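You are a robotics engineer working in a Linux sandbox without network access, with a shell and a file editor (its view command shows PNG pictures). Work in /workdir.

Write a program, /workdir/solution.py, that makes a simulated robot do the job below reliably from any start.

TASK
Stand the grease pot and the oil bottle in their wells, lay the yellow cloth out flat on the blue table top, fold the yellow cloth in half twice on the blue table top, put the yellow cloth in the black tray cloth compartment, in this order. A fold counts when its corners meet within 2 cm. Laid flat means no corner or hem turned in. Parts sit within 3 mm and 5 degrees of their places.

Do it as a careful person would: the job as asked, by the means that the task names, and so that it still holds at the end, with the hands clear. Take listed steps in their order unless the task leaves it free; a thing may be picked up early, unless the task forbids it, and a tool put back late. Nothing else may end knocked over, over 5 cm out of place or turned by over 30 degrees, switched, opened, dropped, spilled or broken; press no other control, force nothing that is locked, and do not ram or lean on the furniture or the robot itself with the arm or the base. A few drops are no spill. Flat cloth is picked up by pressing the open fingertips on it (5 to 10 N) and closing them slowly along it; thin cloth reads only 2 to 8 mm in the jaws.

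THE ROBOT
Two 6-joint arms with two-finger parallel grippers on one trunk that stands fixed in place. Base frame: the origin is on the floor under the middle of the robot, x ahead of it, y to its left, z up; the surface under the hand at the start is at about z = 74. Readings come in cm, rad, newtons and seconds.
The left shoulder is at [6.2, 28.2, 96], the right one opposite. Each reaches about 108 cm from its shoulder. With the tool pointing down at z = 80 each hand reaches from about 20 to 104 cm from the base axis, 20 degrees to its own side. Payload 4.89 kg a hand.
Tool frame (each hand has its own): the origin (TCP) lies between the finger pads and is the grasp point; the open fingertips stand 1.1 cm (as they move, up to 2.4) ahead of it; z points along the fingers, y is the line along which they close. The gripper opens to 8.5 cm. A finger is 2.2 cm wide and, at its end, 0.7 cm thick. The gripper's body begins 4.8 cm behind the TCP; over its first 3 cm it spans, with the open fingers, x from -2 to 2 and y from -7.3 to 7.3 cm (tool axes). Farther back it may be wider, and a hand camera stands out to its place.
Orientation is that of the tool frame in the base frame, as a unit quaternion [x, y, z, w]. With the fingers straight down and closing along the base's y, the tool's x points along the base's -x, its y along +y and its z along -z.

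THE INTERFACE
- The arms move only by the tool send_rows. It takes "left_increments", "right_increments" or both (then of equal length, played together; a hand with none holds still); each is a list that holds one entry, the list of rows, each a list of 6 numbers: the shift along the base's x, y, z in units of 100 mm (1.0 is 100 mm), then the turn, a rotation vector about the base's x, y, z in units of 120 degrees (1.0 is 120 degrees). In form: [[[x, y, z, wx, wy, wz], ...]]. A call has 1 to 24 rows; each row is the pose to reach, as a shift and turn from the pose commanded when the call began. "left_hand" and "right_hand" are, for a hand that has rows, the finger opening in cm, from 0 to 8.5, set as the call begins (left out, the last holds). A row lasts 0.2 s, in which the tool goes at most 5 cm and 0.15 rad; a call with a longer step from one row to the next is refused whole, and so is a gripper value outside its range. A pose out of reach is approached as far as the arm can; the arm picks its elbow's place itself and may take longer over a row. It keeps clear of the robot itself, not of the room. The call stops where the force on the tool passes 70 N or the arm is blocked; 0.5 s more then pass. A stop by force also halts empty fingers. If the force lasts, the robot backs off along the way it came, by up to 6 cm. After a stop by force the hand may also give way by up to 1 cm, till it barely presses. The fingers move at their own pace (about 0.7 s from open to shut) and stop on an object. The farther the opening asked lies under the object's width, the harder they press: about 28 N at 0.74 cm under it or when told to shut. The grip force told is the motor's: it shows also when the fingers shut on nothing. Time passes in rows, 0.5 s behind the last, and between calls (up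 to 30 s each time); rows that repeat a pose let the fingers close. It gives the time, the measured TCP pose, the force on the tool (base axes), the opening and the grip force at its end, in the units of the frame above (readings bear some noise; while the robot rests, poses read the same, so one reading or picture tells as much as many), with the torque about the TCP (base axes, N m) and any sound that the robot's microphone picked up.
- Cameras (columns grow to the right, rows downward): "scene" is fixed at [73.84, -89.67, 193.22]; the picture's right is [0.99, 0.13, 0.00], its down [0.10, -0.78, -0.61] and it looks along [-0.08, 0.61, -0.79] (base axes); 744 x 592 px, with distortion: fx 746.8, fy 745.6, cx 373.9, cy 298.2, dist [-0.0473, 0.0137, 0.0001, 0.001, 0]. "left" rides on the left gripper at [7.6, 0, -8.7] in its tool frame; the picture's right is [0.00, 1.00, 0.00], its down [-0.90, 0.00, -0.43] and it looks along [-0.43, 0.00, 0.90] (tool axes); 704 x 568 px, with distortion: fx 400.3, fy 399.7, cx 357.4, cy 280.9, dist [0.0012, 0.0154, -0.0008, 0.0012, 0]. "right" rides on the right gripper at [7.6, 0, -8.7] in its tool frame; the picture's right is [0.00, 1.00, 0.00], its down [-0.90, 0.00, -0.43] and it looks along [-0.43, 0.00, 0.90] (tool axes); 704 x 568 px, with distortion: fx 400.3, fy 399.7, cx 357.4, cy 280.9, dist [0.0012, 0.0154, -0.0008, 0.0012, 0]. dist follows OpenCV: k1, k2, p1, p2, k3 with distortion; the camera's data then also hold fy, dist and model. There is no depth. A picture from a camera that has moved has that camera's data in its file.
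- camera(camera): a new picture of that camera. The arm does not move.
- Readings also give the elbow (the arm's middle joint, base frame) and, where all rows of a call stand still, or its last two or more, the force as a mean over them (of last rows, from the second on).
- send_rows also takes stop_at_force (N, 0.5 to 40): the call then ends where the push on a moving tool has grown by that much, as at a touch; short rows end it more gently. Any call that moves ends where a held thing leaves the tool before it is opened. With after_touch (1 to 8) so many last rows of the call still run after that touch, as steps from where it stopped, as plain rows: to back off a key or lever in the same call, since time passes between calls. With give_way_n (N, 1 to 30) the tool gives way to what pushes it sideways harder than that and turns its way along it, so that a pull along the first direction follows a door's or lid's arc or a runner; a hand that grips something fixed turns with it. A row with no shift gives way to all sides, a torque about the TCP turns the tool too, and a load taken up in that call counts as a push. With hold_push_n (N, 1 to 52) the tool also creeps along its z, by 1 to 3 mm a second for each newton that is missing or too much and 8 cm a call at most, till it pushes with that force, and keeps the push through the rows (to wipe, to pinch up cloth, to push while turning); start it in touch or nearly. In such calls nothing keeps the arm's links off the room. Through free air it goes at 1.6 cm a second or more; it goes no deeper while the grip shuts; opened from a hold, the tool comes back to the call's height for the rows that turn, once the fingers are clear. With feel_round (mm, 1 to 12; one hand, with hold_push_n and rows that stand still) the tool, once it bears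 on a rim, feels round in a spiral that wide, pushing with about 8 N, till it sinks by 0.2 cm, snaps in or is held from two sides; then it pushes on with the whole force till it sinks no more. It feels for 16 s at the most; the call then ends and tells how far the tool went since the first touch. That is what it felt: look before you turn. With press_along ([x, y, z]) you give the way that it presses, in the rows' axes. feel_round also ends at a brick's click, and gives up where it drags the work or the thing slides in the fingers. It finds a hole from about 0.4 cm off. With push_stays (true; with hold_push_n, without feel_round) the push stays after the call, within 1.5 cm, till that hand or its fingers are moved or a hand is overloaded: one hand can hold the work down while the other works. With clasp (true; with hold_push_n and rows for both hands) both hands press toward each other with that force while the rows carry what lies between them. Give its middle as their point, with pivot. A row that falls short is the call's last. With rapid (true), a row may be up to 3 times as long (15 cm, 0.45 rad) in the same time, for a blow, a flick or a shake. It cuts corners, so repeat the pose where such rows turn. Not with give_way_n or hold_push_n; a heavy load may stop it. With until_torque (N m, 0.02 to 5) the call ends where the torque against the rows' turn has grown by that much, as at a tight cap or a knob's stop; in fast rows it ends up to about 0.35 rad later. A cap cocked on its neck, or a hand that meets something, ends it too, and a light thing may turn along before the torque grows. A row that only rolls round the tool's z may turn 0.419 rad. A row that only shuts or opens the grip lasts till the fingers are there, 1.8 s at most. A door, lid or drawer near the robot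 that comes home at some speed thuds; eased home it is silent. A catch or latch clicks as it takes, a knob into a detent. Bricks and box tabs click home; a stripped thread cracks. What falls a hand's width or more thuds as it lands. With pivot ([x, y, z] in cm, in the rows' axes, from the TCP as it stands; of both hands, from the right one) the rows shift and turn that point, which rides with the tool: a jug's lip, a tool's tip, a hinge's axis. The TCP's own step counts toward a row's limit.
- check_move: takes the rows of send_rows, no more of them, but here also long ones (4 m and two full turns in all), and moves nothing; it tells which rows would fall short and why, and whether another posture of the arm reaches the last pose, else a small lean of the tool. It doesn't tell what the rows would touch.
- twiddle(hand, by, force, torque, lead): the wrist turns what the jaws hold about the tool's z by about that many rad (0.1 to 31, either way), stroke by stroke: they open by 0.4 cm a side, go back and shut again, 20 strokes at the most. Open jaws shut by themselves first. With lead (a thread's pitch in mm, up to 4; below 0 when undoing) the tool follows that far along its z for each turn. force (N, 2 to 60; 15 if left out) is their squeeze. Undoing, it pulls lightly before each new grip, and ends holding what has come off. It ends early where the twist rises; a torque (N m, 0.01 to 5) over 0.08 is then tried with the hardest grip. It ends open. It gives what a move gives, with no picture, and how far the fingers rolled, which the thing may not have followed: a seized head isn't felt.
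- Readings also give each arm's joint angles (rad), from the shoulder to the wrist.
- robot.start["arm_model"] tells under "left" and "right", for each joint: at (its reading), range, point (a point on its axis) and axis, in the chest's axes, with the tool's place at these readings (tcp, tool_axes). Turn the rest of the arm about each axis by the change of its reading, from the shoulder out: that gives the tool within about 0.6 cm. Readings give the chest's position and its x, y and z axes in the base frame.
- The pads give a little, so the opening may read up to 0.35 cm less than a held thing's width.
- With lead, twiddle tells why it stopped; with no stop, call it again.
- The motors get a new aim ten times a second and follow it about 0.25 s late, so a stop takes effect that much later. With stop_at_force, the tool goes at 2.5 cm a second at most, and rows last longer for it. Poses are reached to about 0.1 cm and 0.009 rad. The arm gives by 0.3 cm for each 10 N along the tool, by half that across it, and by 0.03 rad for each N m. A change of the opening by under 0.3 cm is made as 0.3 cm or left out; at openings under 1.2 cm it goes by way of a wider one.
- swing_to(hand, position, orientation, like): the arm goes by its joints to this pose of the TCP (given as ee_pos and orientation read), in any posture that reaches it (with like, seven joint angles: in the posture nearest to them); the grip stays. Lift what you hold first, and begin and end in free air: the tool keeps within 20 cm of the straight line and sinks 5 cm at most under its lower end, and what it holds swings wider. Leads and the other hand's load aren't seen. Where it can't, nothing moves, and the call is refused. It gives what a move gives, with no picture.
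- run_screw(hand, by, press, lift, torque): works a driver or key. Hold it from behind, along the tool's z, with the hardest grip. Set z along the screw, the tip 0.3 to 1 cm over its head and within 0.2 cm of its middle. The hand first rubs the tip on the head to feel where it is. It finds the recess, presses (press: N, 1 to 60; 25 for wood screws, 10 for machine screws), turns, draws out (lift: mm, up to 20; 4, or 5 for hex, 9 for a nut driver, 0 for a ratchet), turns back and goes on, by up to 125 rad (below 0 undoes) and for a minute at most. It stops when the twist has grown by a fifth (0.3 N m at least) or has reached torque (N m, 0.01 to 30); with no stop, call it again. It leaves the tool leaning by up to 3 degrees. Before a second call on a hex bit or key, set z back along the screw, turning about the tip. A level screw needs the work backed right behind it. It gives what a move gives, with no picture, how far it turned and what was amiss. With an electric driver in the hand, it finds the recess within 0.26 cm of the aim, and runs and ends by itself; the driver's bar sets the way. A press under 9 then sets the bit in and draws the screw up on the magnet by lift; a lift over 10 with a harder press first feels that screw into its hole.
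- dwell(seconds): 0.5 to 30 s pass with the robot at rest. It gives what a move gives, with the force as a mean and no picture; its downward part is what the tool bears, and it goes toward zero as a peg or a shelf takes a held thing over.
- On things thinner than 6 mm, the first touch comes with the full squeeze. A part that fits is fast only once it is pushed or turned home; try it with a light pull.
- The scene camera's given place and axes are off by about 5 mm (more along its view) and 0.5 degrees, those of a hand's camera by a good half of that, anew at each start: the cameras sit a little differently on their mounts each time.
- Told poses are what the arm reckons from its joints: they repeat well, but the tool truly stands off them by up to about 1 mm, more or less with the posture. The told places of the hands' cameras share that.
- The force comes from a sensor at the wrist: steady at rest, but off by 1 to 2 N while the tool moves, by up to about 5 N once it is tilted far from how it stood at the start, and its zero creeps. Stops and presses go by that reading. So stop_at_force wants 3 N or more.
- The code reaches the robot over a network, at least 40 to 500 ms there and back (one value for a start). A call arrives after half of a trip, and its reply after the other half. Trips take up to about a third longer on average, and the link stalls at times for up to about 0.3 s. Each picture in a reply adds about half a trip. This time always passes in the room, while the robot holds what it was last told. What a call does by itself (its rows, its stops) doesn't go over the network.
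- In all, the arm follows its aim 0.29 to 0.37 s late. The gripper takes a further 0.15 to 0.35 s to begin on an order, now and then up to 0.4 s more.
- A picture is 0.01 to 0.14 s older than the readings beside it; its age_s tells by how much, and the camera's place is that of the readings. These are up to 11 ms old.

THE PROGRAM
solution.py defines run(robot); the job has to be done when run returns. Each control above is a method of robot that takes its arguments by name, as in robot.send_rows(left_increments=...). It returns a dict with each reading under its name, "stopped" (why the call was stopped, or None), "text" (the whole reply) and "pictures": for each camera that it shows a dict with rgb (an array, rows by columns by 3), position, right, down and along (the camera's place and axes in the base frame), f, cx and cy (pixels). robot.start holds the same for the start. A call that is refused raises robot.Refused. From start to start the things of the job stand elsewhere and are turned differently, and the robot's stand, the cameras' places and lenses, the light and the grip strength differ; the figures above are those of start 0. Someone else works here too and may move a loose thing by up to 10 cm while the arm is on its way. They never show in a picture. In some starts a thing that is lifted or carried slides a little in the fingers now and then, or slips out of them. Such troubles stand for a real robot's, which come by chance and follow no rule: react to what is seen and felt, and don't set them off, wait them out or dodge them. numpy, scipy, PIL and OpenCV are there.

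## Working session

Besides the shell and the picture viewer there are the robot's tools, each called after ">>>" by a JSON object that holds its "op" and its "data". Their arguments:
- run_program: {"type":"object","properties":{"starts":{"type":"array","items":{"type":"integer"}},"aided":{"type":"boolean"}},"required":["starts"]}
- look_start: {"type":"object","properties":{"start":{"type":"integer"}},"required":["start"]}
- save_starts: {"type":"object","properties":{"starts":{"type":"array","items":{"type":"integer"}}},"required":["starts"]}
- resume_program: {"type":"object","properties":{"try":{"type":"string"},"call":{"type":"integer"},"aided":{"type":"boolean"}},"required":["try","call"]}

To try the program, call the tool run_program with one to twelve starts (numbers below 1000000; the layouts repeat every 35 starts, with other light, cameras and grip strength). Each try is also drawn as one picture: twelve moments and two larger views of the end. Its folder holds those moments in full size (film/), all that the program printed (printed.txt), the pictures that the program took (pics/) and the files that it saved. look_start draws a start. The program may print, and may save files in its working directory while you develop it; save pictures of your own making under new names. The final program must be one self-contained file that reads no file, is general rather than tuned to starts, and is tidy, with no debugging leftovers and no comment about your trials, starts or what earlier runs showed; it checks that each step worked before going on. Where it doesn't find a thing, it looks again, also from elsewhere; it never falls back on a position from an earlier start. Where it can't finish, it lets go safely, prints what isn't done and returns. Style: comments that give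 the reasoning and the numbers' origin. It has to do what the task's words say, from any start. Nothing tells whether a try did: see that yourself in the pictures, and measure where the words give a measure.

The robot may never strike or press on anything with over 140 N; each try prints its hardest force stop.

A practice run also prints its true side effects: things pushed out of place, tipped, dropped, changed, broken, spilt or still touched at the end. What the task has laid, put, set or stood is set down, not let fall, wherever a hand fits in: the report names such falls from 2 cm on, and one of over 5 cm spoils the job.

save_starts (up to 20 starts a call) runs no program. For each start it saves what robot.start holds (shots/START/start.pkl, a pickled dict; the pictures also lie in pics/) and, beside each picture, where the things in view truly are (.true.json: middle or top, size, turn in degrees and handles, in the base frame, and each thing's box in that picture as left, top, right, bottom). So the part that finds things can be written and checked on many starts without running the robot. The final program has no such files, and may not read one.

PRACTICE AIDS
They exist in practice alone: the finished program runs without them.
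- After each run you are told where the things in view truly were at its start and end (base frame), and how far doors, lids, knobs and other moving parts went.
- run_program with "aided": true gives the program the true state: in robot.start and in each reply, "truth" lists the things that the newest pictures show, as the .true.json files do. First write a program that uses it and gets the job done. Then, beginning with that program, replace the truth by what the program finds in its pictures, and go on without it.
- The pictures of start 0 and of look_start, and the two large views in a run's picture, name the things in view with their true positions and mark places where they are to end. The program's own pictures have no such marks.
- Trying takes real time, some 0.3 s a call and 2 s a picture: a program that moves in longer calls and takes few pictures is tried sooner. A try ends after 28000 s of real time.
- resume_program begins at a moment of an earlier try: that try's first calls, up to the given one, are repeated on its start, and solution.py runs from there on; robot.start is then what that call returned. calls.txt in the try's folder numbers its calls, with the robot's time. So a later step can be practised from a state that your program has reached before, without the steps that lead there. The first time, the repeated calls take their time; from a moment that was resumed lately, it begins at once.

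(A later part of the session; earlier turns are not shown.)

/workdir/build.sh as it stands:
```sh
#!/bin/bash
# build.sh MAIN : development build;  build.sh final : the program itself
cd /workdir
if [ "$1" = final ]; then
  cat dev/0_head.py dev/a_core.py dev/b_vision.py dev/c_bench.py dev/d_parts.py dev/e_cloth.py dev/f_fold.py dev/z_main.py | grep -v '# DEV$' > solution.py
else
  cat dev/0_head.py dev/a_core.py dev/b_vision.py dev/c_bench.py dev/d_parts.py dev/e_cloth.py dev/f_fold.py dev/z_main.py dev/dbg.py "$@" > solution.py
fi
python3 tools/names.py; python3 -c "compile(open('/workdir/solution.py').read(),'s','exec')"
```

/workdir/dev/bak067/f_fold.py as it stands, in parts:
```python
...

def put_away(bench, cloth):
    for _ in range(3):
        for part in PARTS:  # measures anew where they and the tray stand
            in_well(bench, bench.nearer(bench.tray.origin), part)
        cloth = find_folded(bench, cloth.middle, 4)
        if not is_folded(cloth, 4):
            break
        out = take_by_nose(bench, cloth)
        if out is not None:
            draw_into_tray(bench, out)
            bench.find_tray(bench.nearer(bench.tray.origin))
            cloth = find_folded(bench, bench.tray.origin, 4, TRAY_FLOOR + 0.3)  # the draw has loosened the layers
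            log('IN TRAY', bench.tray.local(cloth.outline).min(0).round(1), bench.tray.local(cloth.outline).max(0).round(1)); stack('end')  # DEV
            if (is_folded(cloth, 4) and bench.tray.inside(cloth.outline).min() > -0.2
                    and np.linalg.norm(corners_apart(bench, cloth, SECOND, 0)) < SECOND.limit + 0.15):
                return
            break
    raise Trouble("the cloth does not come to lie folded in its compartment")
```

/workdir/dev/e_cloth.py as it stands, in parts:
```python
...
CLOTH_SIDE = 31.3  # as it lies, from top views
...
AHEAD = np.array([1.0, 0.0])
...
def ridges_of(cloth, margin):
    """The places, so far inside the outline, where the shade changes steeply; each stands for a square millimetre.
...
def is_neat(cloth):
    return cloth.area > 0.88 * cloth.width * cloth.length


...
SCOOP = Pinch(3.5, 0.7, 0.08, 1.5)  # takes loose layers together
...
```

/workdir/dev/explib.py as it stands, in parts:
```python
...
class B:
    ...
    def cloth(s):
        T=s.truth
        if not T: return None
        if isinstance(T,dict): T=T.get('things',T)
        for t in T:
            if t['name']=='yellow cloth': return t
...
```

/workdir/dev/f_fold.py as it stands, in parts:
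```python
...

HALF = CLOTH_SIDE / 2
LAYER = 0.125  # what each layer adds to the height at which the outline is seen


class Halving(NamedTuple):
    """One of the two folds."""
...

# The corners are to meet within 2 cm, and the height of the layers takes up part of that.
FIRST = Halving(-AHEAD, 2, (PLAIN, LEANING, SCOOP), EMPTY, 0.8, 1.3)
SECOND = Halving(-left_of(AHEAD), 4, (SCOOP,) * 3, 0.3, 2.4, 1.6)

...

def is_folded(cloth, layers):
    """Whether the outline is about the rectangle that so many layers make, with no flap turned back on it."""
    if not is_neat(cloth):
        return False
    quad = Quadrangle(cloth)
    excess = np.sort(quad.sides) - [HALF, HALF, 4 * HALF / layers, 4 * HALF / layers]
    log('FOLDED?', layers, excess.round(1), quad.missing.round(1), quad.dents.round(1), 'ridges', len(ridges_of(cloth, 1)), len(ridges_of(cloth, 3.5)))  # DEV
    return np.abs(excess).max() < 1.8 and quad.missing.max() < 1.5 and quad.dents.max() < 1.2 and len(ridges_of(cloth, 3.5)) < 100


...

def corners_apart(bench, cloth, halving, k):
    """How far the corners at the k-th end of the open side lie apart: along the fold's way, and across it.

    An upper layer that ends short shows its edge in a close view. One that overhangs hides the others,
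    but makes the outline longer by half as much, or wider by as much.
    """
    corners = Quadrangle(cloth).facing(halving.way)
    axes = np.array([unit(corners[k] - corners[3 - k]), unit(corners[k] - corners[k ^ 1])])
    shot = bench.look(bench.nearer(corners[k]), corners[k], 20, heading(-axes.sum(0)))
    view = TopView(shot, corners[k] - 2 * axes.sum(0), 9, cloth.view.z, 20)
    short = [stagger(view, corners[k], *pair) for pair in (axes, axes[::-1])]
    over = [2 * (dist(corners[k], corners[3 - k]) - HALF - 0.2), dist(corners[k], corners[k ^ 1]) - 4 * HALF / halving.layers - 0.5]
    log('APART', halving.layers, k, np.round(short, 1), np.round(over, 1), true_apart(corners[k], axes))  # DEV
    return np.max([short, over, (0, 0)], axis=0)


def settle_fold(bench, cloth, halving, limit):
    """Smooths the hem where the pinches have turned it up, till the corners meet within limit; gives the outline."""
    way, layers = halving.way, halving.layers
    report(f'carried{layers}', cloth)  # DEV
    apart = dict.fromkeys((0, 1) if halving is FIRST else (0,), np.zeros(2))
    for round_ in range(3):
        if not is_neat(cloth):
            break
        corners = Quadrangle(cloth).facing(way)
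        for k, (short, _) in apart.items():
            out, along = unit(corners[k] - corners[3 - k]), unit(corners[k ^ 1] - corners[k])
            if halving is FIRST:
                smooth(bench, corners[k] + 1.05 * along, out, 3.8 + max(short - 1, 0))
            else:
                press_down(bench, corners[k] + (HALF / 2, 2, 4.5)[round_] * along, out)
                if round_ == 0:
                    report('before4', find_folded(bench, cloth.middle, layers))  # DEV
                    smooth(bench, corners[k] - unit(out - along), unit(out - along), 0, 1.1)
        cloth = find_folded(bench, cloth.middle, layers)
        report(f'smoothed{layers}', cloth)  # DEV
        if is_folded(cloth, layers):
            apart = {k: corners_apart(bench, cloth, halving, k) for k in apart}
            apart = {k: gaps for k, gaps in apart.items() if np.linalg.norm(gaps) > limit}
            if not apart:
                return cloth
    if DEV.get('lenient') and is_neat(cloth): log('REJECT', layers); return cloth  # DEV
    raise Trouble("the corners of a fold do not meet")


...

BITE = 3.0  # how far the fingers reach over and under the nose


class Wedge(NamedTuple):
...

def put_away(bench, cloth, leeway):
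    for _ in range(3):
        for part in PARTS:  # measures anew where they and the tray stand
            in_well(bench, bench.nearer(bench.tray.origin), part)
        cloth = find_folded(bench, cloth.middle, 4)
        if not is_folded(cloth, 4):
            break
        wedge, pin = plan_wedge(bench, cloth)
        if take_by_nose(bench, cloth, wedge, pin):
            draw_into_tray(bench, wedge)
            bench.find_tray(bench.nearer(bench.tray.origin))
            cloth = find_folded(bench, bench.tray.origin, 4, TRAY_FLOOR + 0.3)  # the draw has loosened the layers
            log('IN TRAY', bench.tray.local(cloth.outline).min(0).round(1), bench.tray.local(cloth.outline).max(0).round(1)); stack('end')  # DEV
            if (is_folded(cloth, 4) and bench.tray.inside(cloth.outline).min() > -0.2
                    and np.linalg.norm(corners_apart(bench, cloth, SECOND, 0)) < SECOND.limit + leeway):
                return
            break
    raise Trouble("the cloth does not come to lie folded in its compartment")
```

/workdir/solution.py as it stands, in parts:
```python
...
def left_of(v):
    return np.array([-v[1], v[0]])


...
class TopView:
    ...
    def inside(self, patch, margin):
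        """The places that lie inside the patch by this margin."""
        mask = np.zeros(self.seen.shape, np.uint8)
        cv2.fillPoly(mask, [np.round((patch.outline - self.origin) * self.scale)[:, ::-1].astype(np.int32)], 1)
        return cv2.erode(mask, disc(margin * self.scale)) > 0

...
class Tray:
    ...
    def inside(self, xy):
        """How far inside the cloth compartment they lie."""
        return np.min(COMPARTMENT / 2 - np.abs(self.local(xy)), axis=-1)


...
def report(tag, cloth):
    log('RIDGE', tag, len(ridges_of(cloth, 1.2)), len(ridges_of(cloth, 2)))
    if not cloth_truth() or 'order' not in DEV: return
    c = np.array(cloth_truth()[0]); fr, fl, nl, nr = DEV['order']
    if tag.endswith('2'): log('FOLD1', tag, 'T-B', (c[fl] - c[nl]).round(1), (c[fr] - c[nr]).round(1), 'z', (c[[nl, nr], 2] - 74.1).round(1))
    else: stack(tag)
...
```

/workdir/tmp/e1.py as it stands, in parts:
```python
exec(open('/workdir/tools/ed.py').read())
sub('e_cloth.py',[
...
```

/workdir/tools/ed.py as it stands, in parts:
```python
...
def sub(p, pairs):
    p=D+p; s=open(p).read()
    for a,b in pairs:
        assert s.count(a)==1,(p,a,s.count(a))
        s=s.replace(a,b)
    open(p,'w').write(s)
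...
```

```bash
cd /workdir && cat dev/z_main.py dev/0_head.py dev/t_all.py tools/ed.py && cat dev/a_core.py
```

```text
# ---------------------------------------------------------------------------
# The job
# ---------------------------------------------------------------------------

CLOTH_STEPS = ("lay the cloth out flat", "fold the cloth twice", "put the cloth in its compartment")
LEEWAYS = (0, 0, 0.1, 0.2, 0.3, 0.4)  # on the corners' limits, one for each attempt; the last is the task's 2 cm


def hands_off(bench):
    """Sets down whatever is held, lets go, and takes the hands away."""
    body = bench.body
    loaded = [hand for hand in holding(body) if body.squeeze(hand) > 5]
    if loaded:
        body.move({hand: raised(body.at(hand), TABLE_Z + 1 - body.at(hand)[2]) for hand in loaded}, speed=0.5, stop_at_force=4)
    body.set_jaws({hand: body.gap(hand) + 1.5 for hand in HANDS})
    bench.travel(PARK)


def see_to_cloth(bench, undone):
    """Lays the cloth out, folds it and puts it away. What has gone wrong on the way is mended by starting over."""
    for attempt, leeway in enumerate(LEEWAYS):
        undone[:] = CLOTH_STEPS
        try:
            cloth = lay_flat(bench, anew=attempt > 0)
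            log('FLAT DONE'); order_of(cloth)  # DEV
            undone.pop(0)
            for halving in (FIRST, SECOND):
                cloth = fold_in_half(bench, cloth, halving, leeway)
            undone.pop(0)
            put_away(bench, cloth, leeway)
            undone.pop(0)
            return
        except Trouble as trouble:
            print(f"Attempt {attempt + 1} at the cloth has failed: {trouble}.")
            hands_off(bench)


def run(robot):
    bench, parts_undone, cloth_undone = Bench(Body(robot)), list(PARTS), list(CLOTH_STEPS)
    DEV['bench'] = bench  # DEV
    try:
        bench.calibrate()
        for part in PARTS:
            stand_in_well(bench, part)
            parts_undone.remove(part)
        log('PARTS DONE')  # DEV
        see_to_cloth(bench, cloth_undone)
        hand = bench.nearer(bench.tray.origin)
        parts_undone = [part for part in PARTS if not any(in_well(bench, hand, part, yaw) for yaw in (0, -1.3, 1.3))]
        for part in list(parts_undone):
            stand_in_well(bench, part)
            parts_undone.remove(part)
    except (Trouble, robot.Refused) as trouble:
        print(f"Stopped: {trouble}.")
    try:
        hands_off(bench)
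    except (Trouble, robot.Refused) as trouble:
        print(f"The hands could not be parked: {trouble}.")
    undone = [f"stand the {part.name} in its well" for part in parts_undone] + cloth_undone
    print("Not done: " + "; ".join(undone) + "." if undone else "The job is done.")
"""Stands the grease pot and the oil bottle in their wells, lays the yellow cloth
out flat, folds it in half twice and puts it in the tray's cloth compartment.

Each step is looked at afterwards and done again if it has not worked.
"""
class Late(Exception): pass
_send2 = Body.send
def send2(self, *a, **k):
    if time.time() - _T0 > LIMIT: raise Late()
    _send2(self, *a, **k)
Body.send = send2
LIMIT = 2700
_run = run
def run(robot):
    try: _run(robot)
    except Late: log('LATE')
    except Exception:
        import traceback; log(traceback.format_exc()); print('EXC')
D='/workdir/dev/'
def sub(p, pairs):
    p=D+p; s=open(p).read()
    for a,b in pairs:
        assert s.count(a)==1,(p,a,s.count(a))
        s=s.replace(a,b)
    open(p,'w').write(s)
def cut(p,start,end,new):
    p=D+p; s=open(p).read(); a=s.index(start); b=len(s) if end is None else s.index(end,a)
    open(p,'w').write(s[:a]+new+s[b:])
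import itertools
from typing import NamedTuple

import cv2
import numpy as np
from scipy.ndimage import gaussian_filter
from scipy.optimize import least_squares
from scipy.spatial.transform import Rotation

HANDS = ("left", "right")
SIDE = {"left": 1.0, "right": -1.0}
UP = np.array([0.0, 0.0, 1.0])


class Trouble(Exception):
    """A step cannot be finished; the message says why."""


# ---------------------------------------------------------------------------
# Geometry. Lengths are in cm and angles in rad, in the base frame.
# A hand's pose is [x, y, z, yaw, lean x, lean y]: the place of the shut
# fingertips, the turn about the vertical, and the way in which the fingers
# lean off the vertical, times the angle. At yaw 0 the jaws close along y and
# the hand's camera is on the robot's side of the fingers.
# ---------------------------------------------------------------------------

TIP = 2.45  # shut fingertips ahead of the TCP (robot data; a touch reads the same)
FINGERS_DOWN = np.diag([-1.0, 1.0, -1.0])


def unit(v):
    return np.asarray(v, float) / max(np.linalg.norm(v), 1e-9)


def dist(a, b):
    return float(np.linalg.norm(np.subtract(a, b)))


def heading(v):
    return float(np.arctan2(v[1], v[0]))


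def towards(angle):
    return np.array([np.cos(angle), np.sin(angle)])


def left_of(v):
    return np.array([-v[1], v[0]])


def wrap(angle, period=2 * np.pi):
    return (angle + period / 2) % period - period / 2


def closing_along(direction, prefer):
    """The yaw nearest to prefer at which the jaws close along direction."""
    return prefer + wrap(heading(direction) - np.pi / 2 - prefer, np.pi)


def pose(xy, z, yaw=0.0, lean=(0.0, 0.0)):
    return np.array([xy[0], xy[1], z, yaw, lean[0], lean[1]], float)


def raised(p, by):
    return p + [0, 0, by, 0, 0, 0]


def axes_of(p):
    """The tool's axes at pose p, as columns."""
    lean = cv2.Rodrigues(np.array([p[5], -p[4], 0.0]))[0]
    return lean @ cv2.Rodrigues(UP * p[3])[0] @ FINGERS_DOWN


def tcp_of(p):
    return p[:3] - TIP * axes_of(p)[:, 2]


def between(a, b, count):
    """count poses from a (left out) to b."""
    return [a + (b - a) * k / count for k in range(1, count + 1)]


# ---------------------------------------------------------------------------
# The arms' shape, to choose poses that are in reach and clear of each other,
# the table and the wall. The lengths are those of robot.start["arm_model"].
# ---------------------------------------------------------------------------

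ARM_FOOT = np.array([6.0, 42.0, 96.0])  # left arm's first axis, at shoulder height
SHOULDER_IN, WRIST_IN = 13.8, 13.3      # offsets out of the arm's plane
UPPER_ARM, FOREARM, WRIST_LINK, WRIST_TO_TCP = 42.5, 39.2, 10.0, 24.2
LONGEST = 80.0     # of 81.7 stretched out; beyond it the elbow has to race
ROLL_LIMIT = 2.9   # the last joint ends at 3.05


class Arm:
    """One arm's posture (elbow up, as it starts) with its hand at pose p."""

    def __init__(self, hand, p):
        side, tool = SIDE[hand], axes_of(p)
        foot = ARM_FOOT * [1, side, 1]
        tcp = p[:3] - TIP * tool[:, 2]
        wrist = tcp - WRIST_TO_TCP * tool[:, 2]
        span = max(dist(wrist[:2], foot[:2]), WRIST_IN + 1)
        self.bearing = heading(wrist - foot) + side * np.arcsin(WRIST_IN / span)
        ahead = np.append(towards(self.bearing), 0)
        across = np.append(left_of(ahead), 0)
        link = unit(np.cross(tool[:, 2], across))
        inner = wrist - WRIST_LINK * link
        outer = inner + side * WRIST_IN * across
        self.stretch = dist(outer, foot)
        cosine = (UPPER_ARM**2 + self.stretch**2 - FOREARM**2) / (2 * UPPER_ARM * self.stretch)
        rise = np.arctan2(outer[2] - foot[2], (outer - foot) @ ahead) + np.arccos(np.clip(cosine, -1, 1))
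        elbow = foot + UPPER_ARM * (np.cos(rise) * ahead + np.sin(rise) * UP)
        inwards = -side * SHOULDER_IN * across
        self.fits = 22 < self.stretch <= LONGEST and abs(p[3] - self.bearing) < ROLL_LIMIT

        def on_tool(x, y, z):
            return tcp + tool @ [x, y, z]

        # Rods (from, to, radius); the joints' housings overhang by about 2 cm.
        self.rods = [
            (foot + inwards, elbow + inwards, 6.5),
            (elbow, outer, 5.0),
            (outer + 2 * side * across, inner, 5.0),
            (inner - 2 * link, wrist, 5.0),
            (wrist - 2 * tool[:, 2], on_tool(0, 0, -10), 4.5),
            (on_tool(0, 0, -11), on_tool(7.6, 0, -9.7), 2.8),  # camera
            (on_tool(0, -5, -6), on_tool(0, 5, -6), 2.3),      # knuckles
        ]

    def balls(self):
        """The rods as rows of (x, y, z, radius)."""
        rows = []
        for a, b, radius in self.rods:
            along = np.linspace(0, 1, int(dist(a, b) / 4) + 2)[:, None]
            rows.append(np.column_stack([a + along * (b - a), np.full(len(along), radius)]))
        return np.vstack(rows)


def fingers_at(p, gap):
    """The two fingers as rows of (x, y, z, radius); they thicken towards the knuckles."""
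    tool = axes_of(p)
    return np.array([[*(p[:3] + tool @ [0, side * (gap / 2 + out), -back]), radius]
                     for side in (-1, 1) for out, back, radius in ((0.1, 1.2, 1.1), (0.3, 3, 1.2), (1.2, 5, 1.7))])


def clearance(left, right):
    """The least gap between the two arms at these poses."""
    a, b = Arm("left", left).balls(), Arm("right", right).balls()
    gaps = np.linalg.norm(a[:, None, :3] - b[None, :, :3], axis=2) - a[:, None, 3] - b[None, :, 3]
    return float(gaps.min())


def within_reach(hand, p, along=None, most=1.0):
    """p, leaning outwards by as little as brings it into reach.

    A lean pulls the wrist back towards the shoulder. With along (a unit
    vector), the fingers lean only along that line.
    """
    outwards = unit(p[:2] - ARM_FOOT[:2] * [1, SIDE[hand]])
    way = outwards if along is None else along * np.sign(along @ outwards)
    for angle in np.arange(0, most + 0.01, 0.04):
        leaning = p + np.r_[0, 0, 0, 0, angle * way]
        if Arm(hand, leaning).stretch <= LONGEST - 0.5:
            break
    return leaning


# ---------------------------------------------------------------------------
# Moving and feeling
# ---------------------------------------------------------------------------

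ROW_TURN = 0.13  # rad in a row, of the 0.15 allowed
OPEN = 8.5


class Body:
    """The robot's controls, in terms of poses."""

    def __init__(self, robot):
        self.robot = robot
        self.readings = robot.start

    def at(self, hand):
        tool = Rotation.from_quat(self.readings[hand + "_orientation"]).as_matrix()
        fingers = tool[:, 2]
        lean = unit(fingers[:2]) * np.arccos(np.clip(-fingers[2], -1, 1))
        upright = cv2.Rodrigues(np.array([-lean[1], lean[0], 0.0]))[0] @ tool
        tip = np.array(self.readings[hand + "_ee_pos"]) + TIP * fingers
        p = pose(tip, tip[2], heading(-upright[:, 0]), lean)
        bearing = Arm(hand, p).bearing
        p[3] = bearing + wrap(p[3] - bearing)  # the side on which the last joint stands
        return p

    def gap(self, hand):
        return self.readings[hand + "_finger_gap"]

    def squeeze(self, hand):
        return self.readings[hand + "_grasp_force"]

    def force(self, hand):
        return np.array(self.readings[hand + "_contact_force"])

    def send(self, rows, jaws=None, **options):
        for hand, hand_rows in rows.items():
            options[hand + "_increments"] = [hand_rows]
            if jaws and hand in jaws:
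                options[hand + "_hand"] = float(np.clip(jaws[hand], 0, OPEN))
        self.readings = self.robot.send_rows(**options)

    def stay(self, hands, rows=1, jaws=None, **options):
        self.send({hand: [[0.0] * 6] * rows for hand in hands}, jaws, **options)

    def set_jaws(self, jaws):
        self.stay(list(jaws), 1, jaws)

    def follow(self, paths, speed=4.5, jaws=None, **options):
        """Takes each hand through its poses (equally many for both), at speed cm a row.

        Tells whether the hands arrived without a stop.
        """
        paths = {hand: np.array([self.at(hand), *poses]) for hand, poses in paths.items()}
        costs = []
        for path in paths.values():
            steps = np.diff(path, axis=0)
            turns = np.linalg.norm(steps[:, 3:], axis=1)
            shifts = np.linalg.norm(steps[:, :3], axis=1) + TIP * np.linalg.norm(steps[:, 4:], axis=1)
            costs.append(np.maximum(shifts / speed, turns / ROW_TURN))
        marks = np.r_[0, np.cumsum(np.max(costs, axis=0) + 1e-6)]
        count = int(np.ceil(marks[-1]))
        samples = np.linspace(0, marks[-1], count + 1)[1:]
        for part in np.array_split(samples, int(np.ceil(count / 24))):
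            rows, goals = {}, {}
            for hand, path in paths.items():
                now = self.at(hand)
                poses = np.column_stack([np.interp(part, marks, column) for column in path.T])
                rows[hand] = [self.row(now, p) for p in poses]
                goals[hand] = poses[-1]
            self.send(rows, jaws, **options)
            short = any(dist(self.at(hand)[:3], goal[:3]) > 1.0 or abs(self.at(hand)[3] - goal[3]) > 0.1
                        for hand, goal in goals.items())
            if self.readings["stopped"] or short:
                return False
        return True

    def carry(self, paths, speed):
        """As follow, but goes on after a stop: a call also ends where a hand loses its hold."""
        if not self.follow(paths, speed):
            misses = sum(np.linalg.norm(np.array(path)[:, :3] - self.at(hand)[:3], axis=1) for hand, path in paths.items())
            rest = min(np.argmin(misses) + 1, len(misses) - 1)
            self.follow({hand: path[rest:] for hand, path in paths.items()}, speed)

    def move(self, goals, speed=4.5, jaws=None, **options):
        return self.follow({hand: [p] for hand, p in goals.items()}, speed, jaws, **options)

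    @staticmethod
    def row(start, goal):
        """A row of send_rows: its units are 10 cm and 120 degrees."""
        turn = Rotation.from_matrix(axes_of(goal) @ axes_of(start).T).as_rotvec()
        return [*map(float, (tcp_of(goal) - tcp_of(start)) / 10), *map(float, turn / np.radians(120))]

    def picture(self, camera):
        return self.robot.camera(camera=camera)["pictures"][camera]
```

```bash
cd /workdir && grep -h "FOLDED? 4\|APART 4\|IN TRAY\|WEDGED" runs/072_start8*/log.txt | head -80
```

```text
FOLDED? 4 [-0.2  0.3  0.3  0.3] [0.5 0.4 0.1 0.2] [0.2 0.2 0.1 0.1] ridges 0 0
APART 4 0 [0.2 0.2] [-0.9 -0.2] true [0.4 1.2] dz 1.0 3d 1.5 n4
FOLDED? 4 [-0.2  0.2  0.3  0.3] [0.5 0.5 0.2 0.2] [0.2 0.2 0.1 0.1] ridges 0 0
WEDGED 0.35 0.8 -0.2 0.4 42.6
IN TRAY [-8.3 -8.2] [8.5 8.5]
FOLDED? 4 [0.3 0.3 0.3 0.5] [0.7 0.1 0.3 0.4] [0.2 0.2 0.1 0.2] ridges 4 0
APART 4 0 [0.8 0.2] [0.2 0. ] true [1.  0.9] dz 1.2 3d 1.6 n4
FOLDED? 4 [0.  0.4 0.7 0.7] [1.2 0.4 0.1 0.4] [0.2 0.3 0.1 0.2] ridges 404 300
FOLDED? 4 [0.2 0.4 0.5 0.7] [1.1 0.4 0.2 0.4] [0.2 0.2 0.1 0.2] ridges 437 309
FOLDED? 4 [0.2 0.5 0.6 0.7] [1.  0.4 0.2 0.4] [0.2 0.2 0.1 0.1] ridges 412 305
FOLDED? 4 [-0.5  0.7  2.7  2.7] [0.7 0.3 0.  0.1] [0.4 0.1 0.2 0.1] ridges 82 0
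FOLDED? 4 [-0.5  0.8  2.7  2.7] [0.2 0.  0.1 0.7] [0.1 0.2 0.1 0.4] ridges 98 0
FOLDED? 4 [-0.5  0.8  2.7  2.7] [0.7 0.3 0.  0.1] [0.4 0.1 0.2 0.1] ridges 94 0
FOLDED? 4 [0.  0.1 0.5 0.5] [0.5 0.  0.3 0.4] [0.1 0.1 0.1 0.1] ridges 2 0
APART 4 0 [0.6 1. ] [-0.4 -0. ] true [0.6 0.9] dz 1.1 3d 1.3 n4
FOLDED? 4 [-0.   0.1  0.5  0.5] [0.5 0.  0.3 0.4] [0.1 0.1 0.1 0.1] ridges 4 0
WEDGED 0.35 0.85 0 0.63 19.6
IN TRAY [-8.  -8.2] [8.4 6.9]
FOLDED? 4 [-2.3 -0.8  0.2  0.4] [1.  0.6 0.2 0.1] [0.4 0.1 0.1 0.9] ridges 60 0
FOLDED? 4 [-0.5  0.3  0.8  0.9] [0.3 1.1 0.  0.3] [0.2 0.5 0.2 0.1] ridges 9 0
APART 4 0 [1.1 0.4] [ 1.4 -0.2] true [1.  1.5] dz 0.5 3d 1.5 n4
FOLDED? 4 [-0.5  0.2  0.8  1. ] [0.3 1.1 0.  0.3] [0.2 0.5 0.2 0.1] ridges 6 0
WEDGED 0.35 0.85 0 0.39 21.5
IN TRAY [-7.7 -8.5] [8.7 8.3]
FOLDED? 4 [-0.6 -0.5  0.6  0.8] [1.3 1.3 0.  0.7] [0.4 0.3 0.2 0.5] ridges 22 0
APART 4 0 [1.4 1. ] [0.8 0.3] true [1.3 1.5] dz 0.5 3d 1.7 n4
FOLDED? 4 [-0.  -0.   0.5  0.5] [0.2 0.7 0.2 0.2] [0.2 0.2 0.1 0.1] ridges 0 0
APART 4 0 [1.5 0.4] [ 0.7 -0.5] true [1.9 0.5] dz 0.8 3d 2.0 n4
FOLDED? 4 [-0.   0.   0.5  0.6] [0.2 0.7 0.1 0.2] [0.2 0.2 0.1 0.1] ridges 0 0
WEDGED 0.35 0.75 -0.3 0.51 4.4
IN TRAY [-8.  -7.9] [8.6 8.5]
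FOLDED? 4 [-0.1 -0.   0.3  0.7] [0.7 0.1 0.2 0.2] [0.1 0.1 0.2 0.1] ridges 0 0
APART 4 0 [1.4 0.5] [ 1.  -0.2] true [1.6 0.5] dz 0.9 3d 1.7 n4
FOLDED? 4 [0.  0.1 0.4 0.5] [0.3 1.4 0.1 0.1] [0.6 0.4 0.2 0.1] ridges 0 0
APART 4 0 [0.6 1.1] [-0.2 -0.1] true [1.5 1.2] dz 0.4 3d 1.9 n4
FOLDED? 4 [0.  0.1 0.4 0.5] [0.2 1.5 0.1 0.1] [0.2 0.4 0.2 0.1] ridges 0 0
FOLDED? 4 [-0.3 -0.   0.1  0.6] [0.2 0.2 0.1 0.4] [0.1 0.1 0.1 0.1] ridges 339 190
FOLDED? 4 [-0.4  0.1  0.1  0.6] [0.3 0.3 0.  0.4] [0.2 0.1 0.1 0.1] ridges 70 1
APART 4 0 [0.3 0.2] [-0.2 -0.9] true [0.4 0.1] dz 0.3 3d 0.5 n3
FOLDED? 4 [-0.3  0.1  0.1  0.7] [0.3 0.3 0.  0.3] [0.2 0.1 0.1 0. ] ridges 79 0
WEDGED 0.35 0.85 0 0.44 38.0
IN TRAY [-7.9 -8.4] [8.1 7.6]
FOLDED? 4 [-1.5 -0.6  0.   0.3] [0.6 0.3 0.3 0.2] [0.3 0.  0.1 0.8] ridges 76 34
APART 4 0 [1.3 0.3] [-3.3 -0.2] true [1.2 0.1] dz 0.4 3d 1.3 n3
FOLDED? 4 [0.2 0.6 0.6 1.1] [0.7 0.1 0.5 0.9] [0.2 0.1 0.2 0.3] ridges 19 0
APART 4 0 [1.2 0.2] [ 1.8 -0.3] true [1.8 1.1] dz 0.6 3d 1.8 n4
FOLDED? 4 [0.3 0.6 0.7 1. ] [0.7 0.2 0.5 0.8] [0.2 0.1 0.2 0.2] ridges 16 0
APART 4 0 [1.2 0.2] [ 1.6 -0.2] true [1.6 1.1] dz 0.7 3d 1.6 n4
FOLDED? 4 [0.3 0.6 0.7 1. ] [0.6 0.2 0.5 0.8] [0.2 0.1 0.2 0.2] ridges 17 0
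WEDGED 0.35 0.85 0 0.36 36.3
IN TRAY [-8.  -8.7] [8.4 8.3]
FOLDED? 4 [0.2 0.5 0.8 1. ] [0.7 0.2 0.4 0.7] [0.1 0.1 0.2 0.2] ridges 74 0
APART 4 0 [1.2 0.3] [1.5 0. ] true [1.5 1. ] dz 0.7 3d 1.5 n4
FOLDED? 4 [0.2 0.3 0.6 0.9] [1.2 0.2 0.2 0.6] [0.3 0.4 0.1 0.3] ridges 0 0
APART 4 0 [1.2 0.3] [1.4 0.1] true [1.4 0.6] dz 0.9 3d 1.6 n4
FOLDED? 4 [0.2 0.3 0.5 0.9] [1.1 0.1 0.2 0.6] [0.3 0.4 0.1 0.3] ridges 0 0
WEDGED 0.35 0.85 0 0.37 27.8
IN TRAY [-7.9 -8.3] [8.5 8.2]
FOLDED? 4 [-0.   0.3  0.7  0.7] [1.1 0.3 0.1 0.4] [0.2 0.3 0.2 0.2] ridges 10 0
APART 4 0 [1.7 0.6] [1.  0.2] true [1.4 0.7] dz 0.9 3d 1.7 n4
FOLDED? 4 [-0.   0.3  0.3  0.5] [0.6 0.1 0.2 0.3] [0.1 0.1 0.1 0.2] ridges 25 0
APART 4 0 [0.8 1.2] [ 0.2 -0.2] true [0.9 1. ] dz 0.7 3d 1.3 n4
FOLDED? 4 [-0.   0.2  0.2  0.6] [0.5 0.1 0.3 0.3] [0.2 0.1 0.1 0.2] ridges 13 0
WEDGED 0.35 0.85 0 0.61 13.1
IN TRAY [-8.3 -8.2] [8.  8.3]
FOLDED? 4 [-0.7  0.1  0.1  0.5] [0.6 0.1 0.2 0.4] [0.1 0.1 0.4 0.2] ridges 24 0
APART 4 0 [0.9 3.1] [-0.2 -0. ] true [0.7 0.8] dz 0.6 3d 0.9 n4
```

```bash
cd /workdir && mkdir -p dev/bak072 && cp dev/[0a-fz]_*.py dev/bak072/ && cat > tmp/fx.py <<'EOF'
exec(open('/workdir/tools/ed.py').read())
sub('f_fold.py', [
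("SECOND = Halving(-left_of(AHEAD), 4, (SCOOP,) * 3, 0.3, 2.4, 1.6)", "SECOND = Halving(-left_of(AHEAD), 4, (SCOOP,), 0.26, 2.4, 1.6)"),
('''def is_folded(cloth, layers):
    """Whether the outline is about the rectangle that so many layers make, with no flap turned back on it."""
    if not is_neat(cloth):
        return False
''','''def has_flap(cloth):
    """A corner that is turned back shows its hem as a ridge well inside the outline; 60 points are some 2 cm of it."""
    return len(ridges_of(cloth, 3.5)) > 60


def is_folded(cloth, layers, slack=0.0):
    """Whether the outline is about the rectangle that so many layers make."""
    if not is_neat(cloth):
        return False
'''),
("    return np.abs(excess).max() < 1.8 and quad.missing.max() < 1.5 and quad.dents.max() < 1.2 and len(ridges_of(cloth, 3.5)) < 100",
 "    return np.abs(excess).max() < 1.8 + 2 * slack and quad.missing.max() < 1.5 + slack and quad.dents.max() < 1.2 + slack and not has_flap(cloth)"),
('''def corners_apart(bench, cloth, halving, k):
    """How far the corners at the k-th end of the open side lie apart: along the fold's way, and across it.

    An upper layer that ends short shows its edge in a close view. One that overhangs hides the others,
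    but makes the outline longer by half as much, or wider by as much.
    """''','''def corners_apart(bench, cloth, halving, k, unexplained=np.inf):
    """How far the corners at the k-th end of the open side lie apart: along the fold's way, and across it.

    An upper layer that ends short shows its edge in a close view. One that overhangs hides the others.
    Either makes the outline longer by half as much, or wider by as much; an edge is believed only so far
    as it exceeds that by no more than unexplained.
    """'''),
("    return np.max([short, over, (0, 0)], axis=0)", "    return np.max([np.minimum(short, np.add(over, unexplained)), over, (0, 0)], axis=0)"),
('''        report(f'smoothed{layers}', cloth)  # DEV
        if is_folded(cloth, layers):''','''        report(f'smoothed{layers}', cloth)  # DEV
        if halving is SECOND and has_flap(cloth):
            break  # more pressing would only hide it
        if is_folded(cloth, layers):'''),
('''        if not is_folded(cloth, 4):
            break
        wedge, pin''','''        if not is_folded(cloth, 4, SLACK):
            break
        wedge, pin'''),
('''            if (is_folded(cloth, 4) and bench.tray.inside(cloth.outline).min() > -0.2
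                    and np.linalg.norm(corners_apart(bench, cloth, SECOND, 0)) < SECOND.limit + leeway):''',
'''            if (is_folded(cloth, 4, SLACK) and bench.tray.inside(cloth.outline).min() > -0.2
                    and np.linalg.norm(corners_apart(bench, cloth, SECOND, 0, 1.5)) < CORNERS_MEET):'''),
("BITE = 3.0  # how far the fingers reach over and under the nose\n",
 "BITE = 3.0   # how far the fingers reach over and under the nose\nSLACK = 0.5  # on the outline, which the fingers dent at the nose while the corners stay as they were measured\n"),
("def put_away(bench, cloth, leeway):", "def put_away(bench, cloth):"),
("HALF = CLOTH_SIDE / 2\n", "HALF = CLOTH_SIDE / 2\nCORNERS_MEET = 2.0  # the task's measure\n"),
("# The corners are to meet within 2 cm, and the height of the layers takes up part of that.", "# The limits lie under CORNERS_MEET, as the height of the layers takes up part of that."),
])
sub('z_main.py', [("put_away(bench, cloth, leeway)", "put_away(bench, cloth)")])
EOF
python3 tmp/fx.py && grep -n "def ridges_of" -A22 dev/e_cloth.py && ./build.sh final && wc solution.py && grep -n "log(\|DEV\|report(" solution.py
```

```text
44:def ridges_of(cloth, margin):
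45-    """The places, so far inside the outline, where the shade changes steeply; each stands for a square millimetre.
46-
47-    On smooth cloth the brightness changes by under a half in a cm; at the edge of a flap by more than its whole.
48-    """
49-    view = cloth.view
50-    shade = cv2.GaussianBlur(np.log(view.rgb.sum(axis=2) + 0.05), (0, 0), 1.2)
51-    return view.places[view.inside(cloth, margin) & (np.hypot(*np.gradient(shade)) * view.scale > 0.8)]
52-
53-
54-def evenly(outline, step=0.1):
55-    """The outline, anticlockwise, in equal steps."""
56-    ring = outline if cv2.contourArea(outline.astype(np.float32), True) > 0 else outline[::-1]
57-    ring = np.mean([np.roll(ring, k, axis=0) for k in (-1, 0, 1)], axis=0)
58-    ring = np.vstack([ring, ring[:1]])
59-    along = np.r_[0, np.cumsum(np.linalg.norm(np.diff(ring, axis=0), axis=1))]
60-    marks = np.arange(0, along[-1], step)
61-    return np.column_stack([np.interp(marks, along, column) for column in ring.T])
62-
63-
64-def line_through(points):
65-    """A point on the best line, its direction (from the first point to the last), and the scatter."""
66-    middle = points.mean(0)
undefined []
unused []
 1916 12336 95197 solution.py
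977:    shade = cv2.GaussianBlur(np.log(view.rgb.sum(axis=2) + 0.05), (0, 0), 1.2)
1381:            doubt = np.log(max(a.doubt, 1.5) * max(b.doubt, 1.5))
1670:    shade = np.log(view.rgb[..., :2].sum(axis=2) + 0.05)
```

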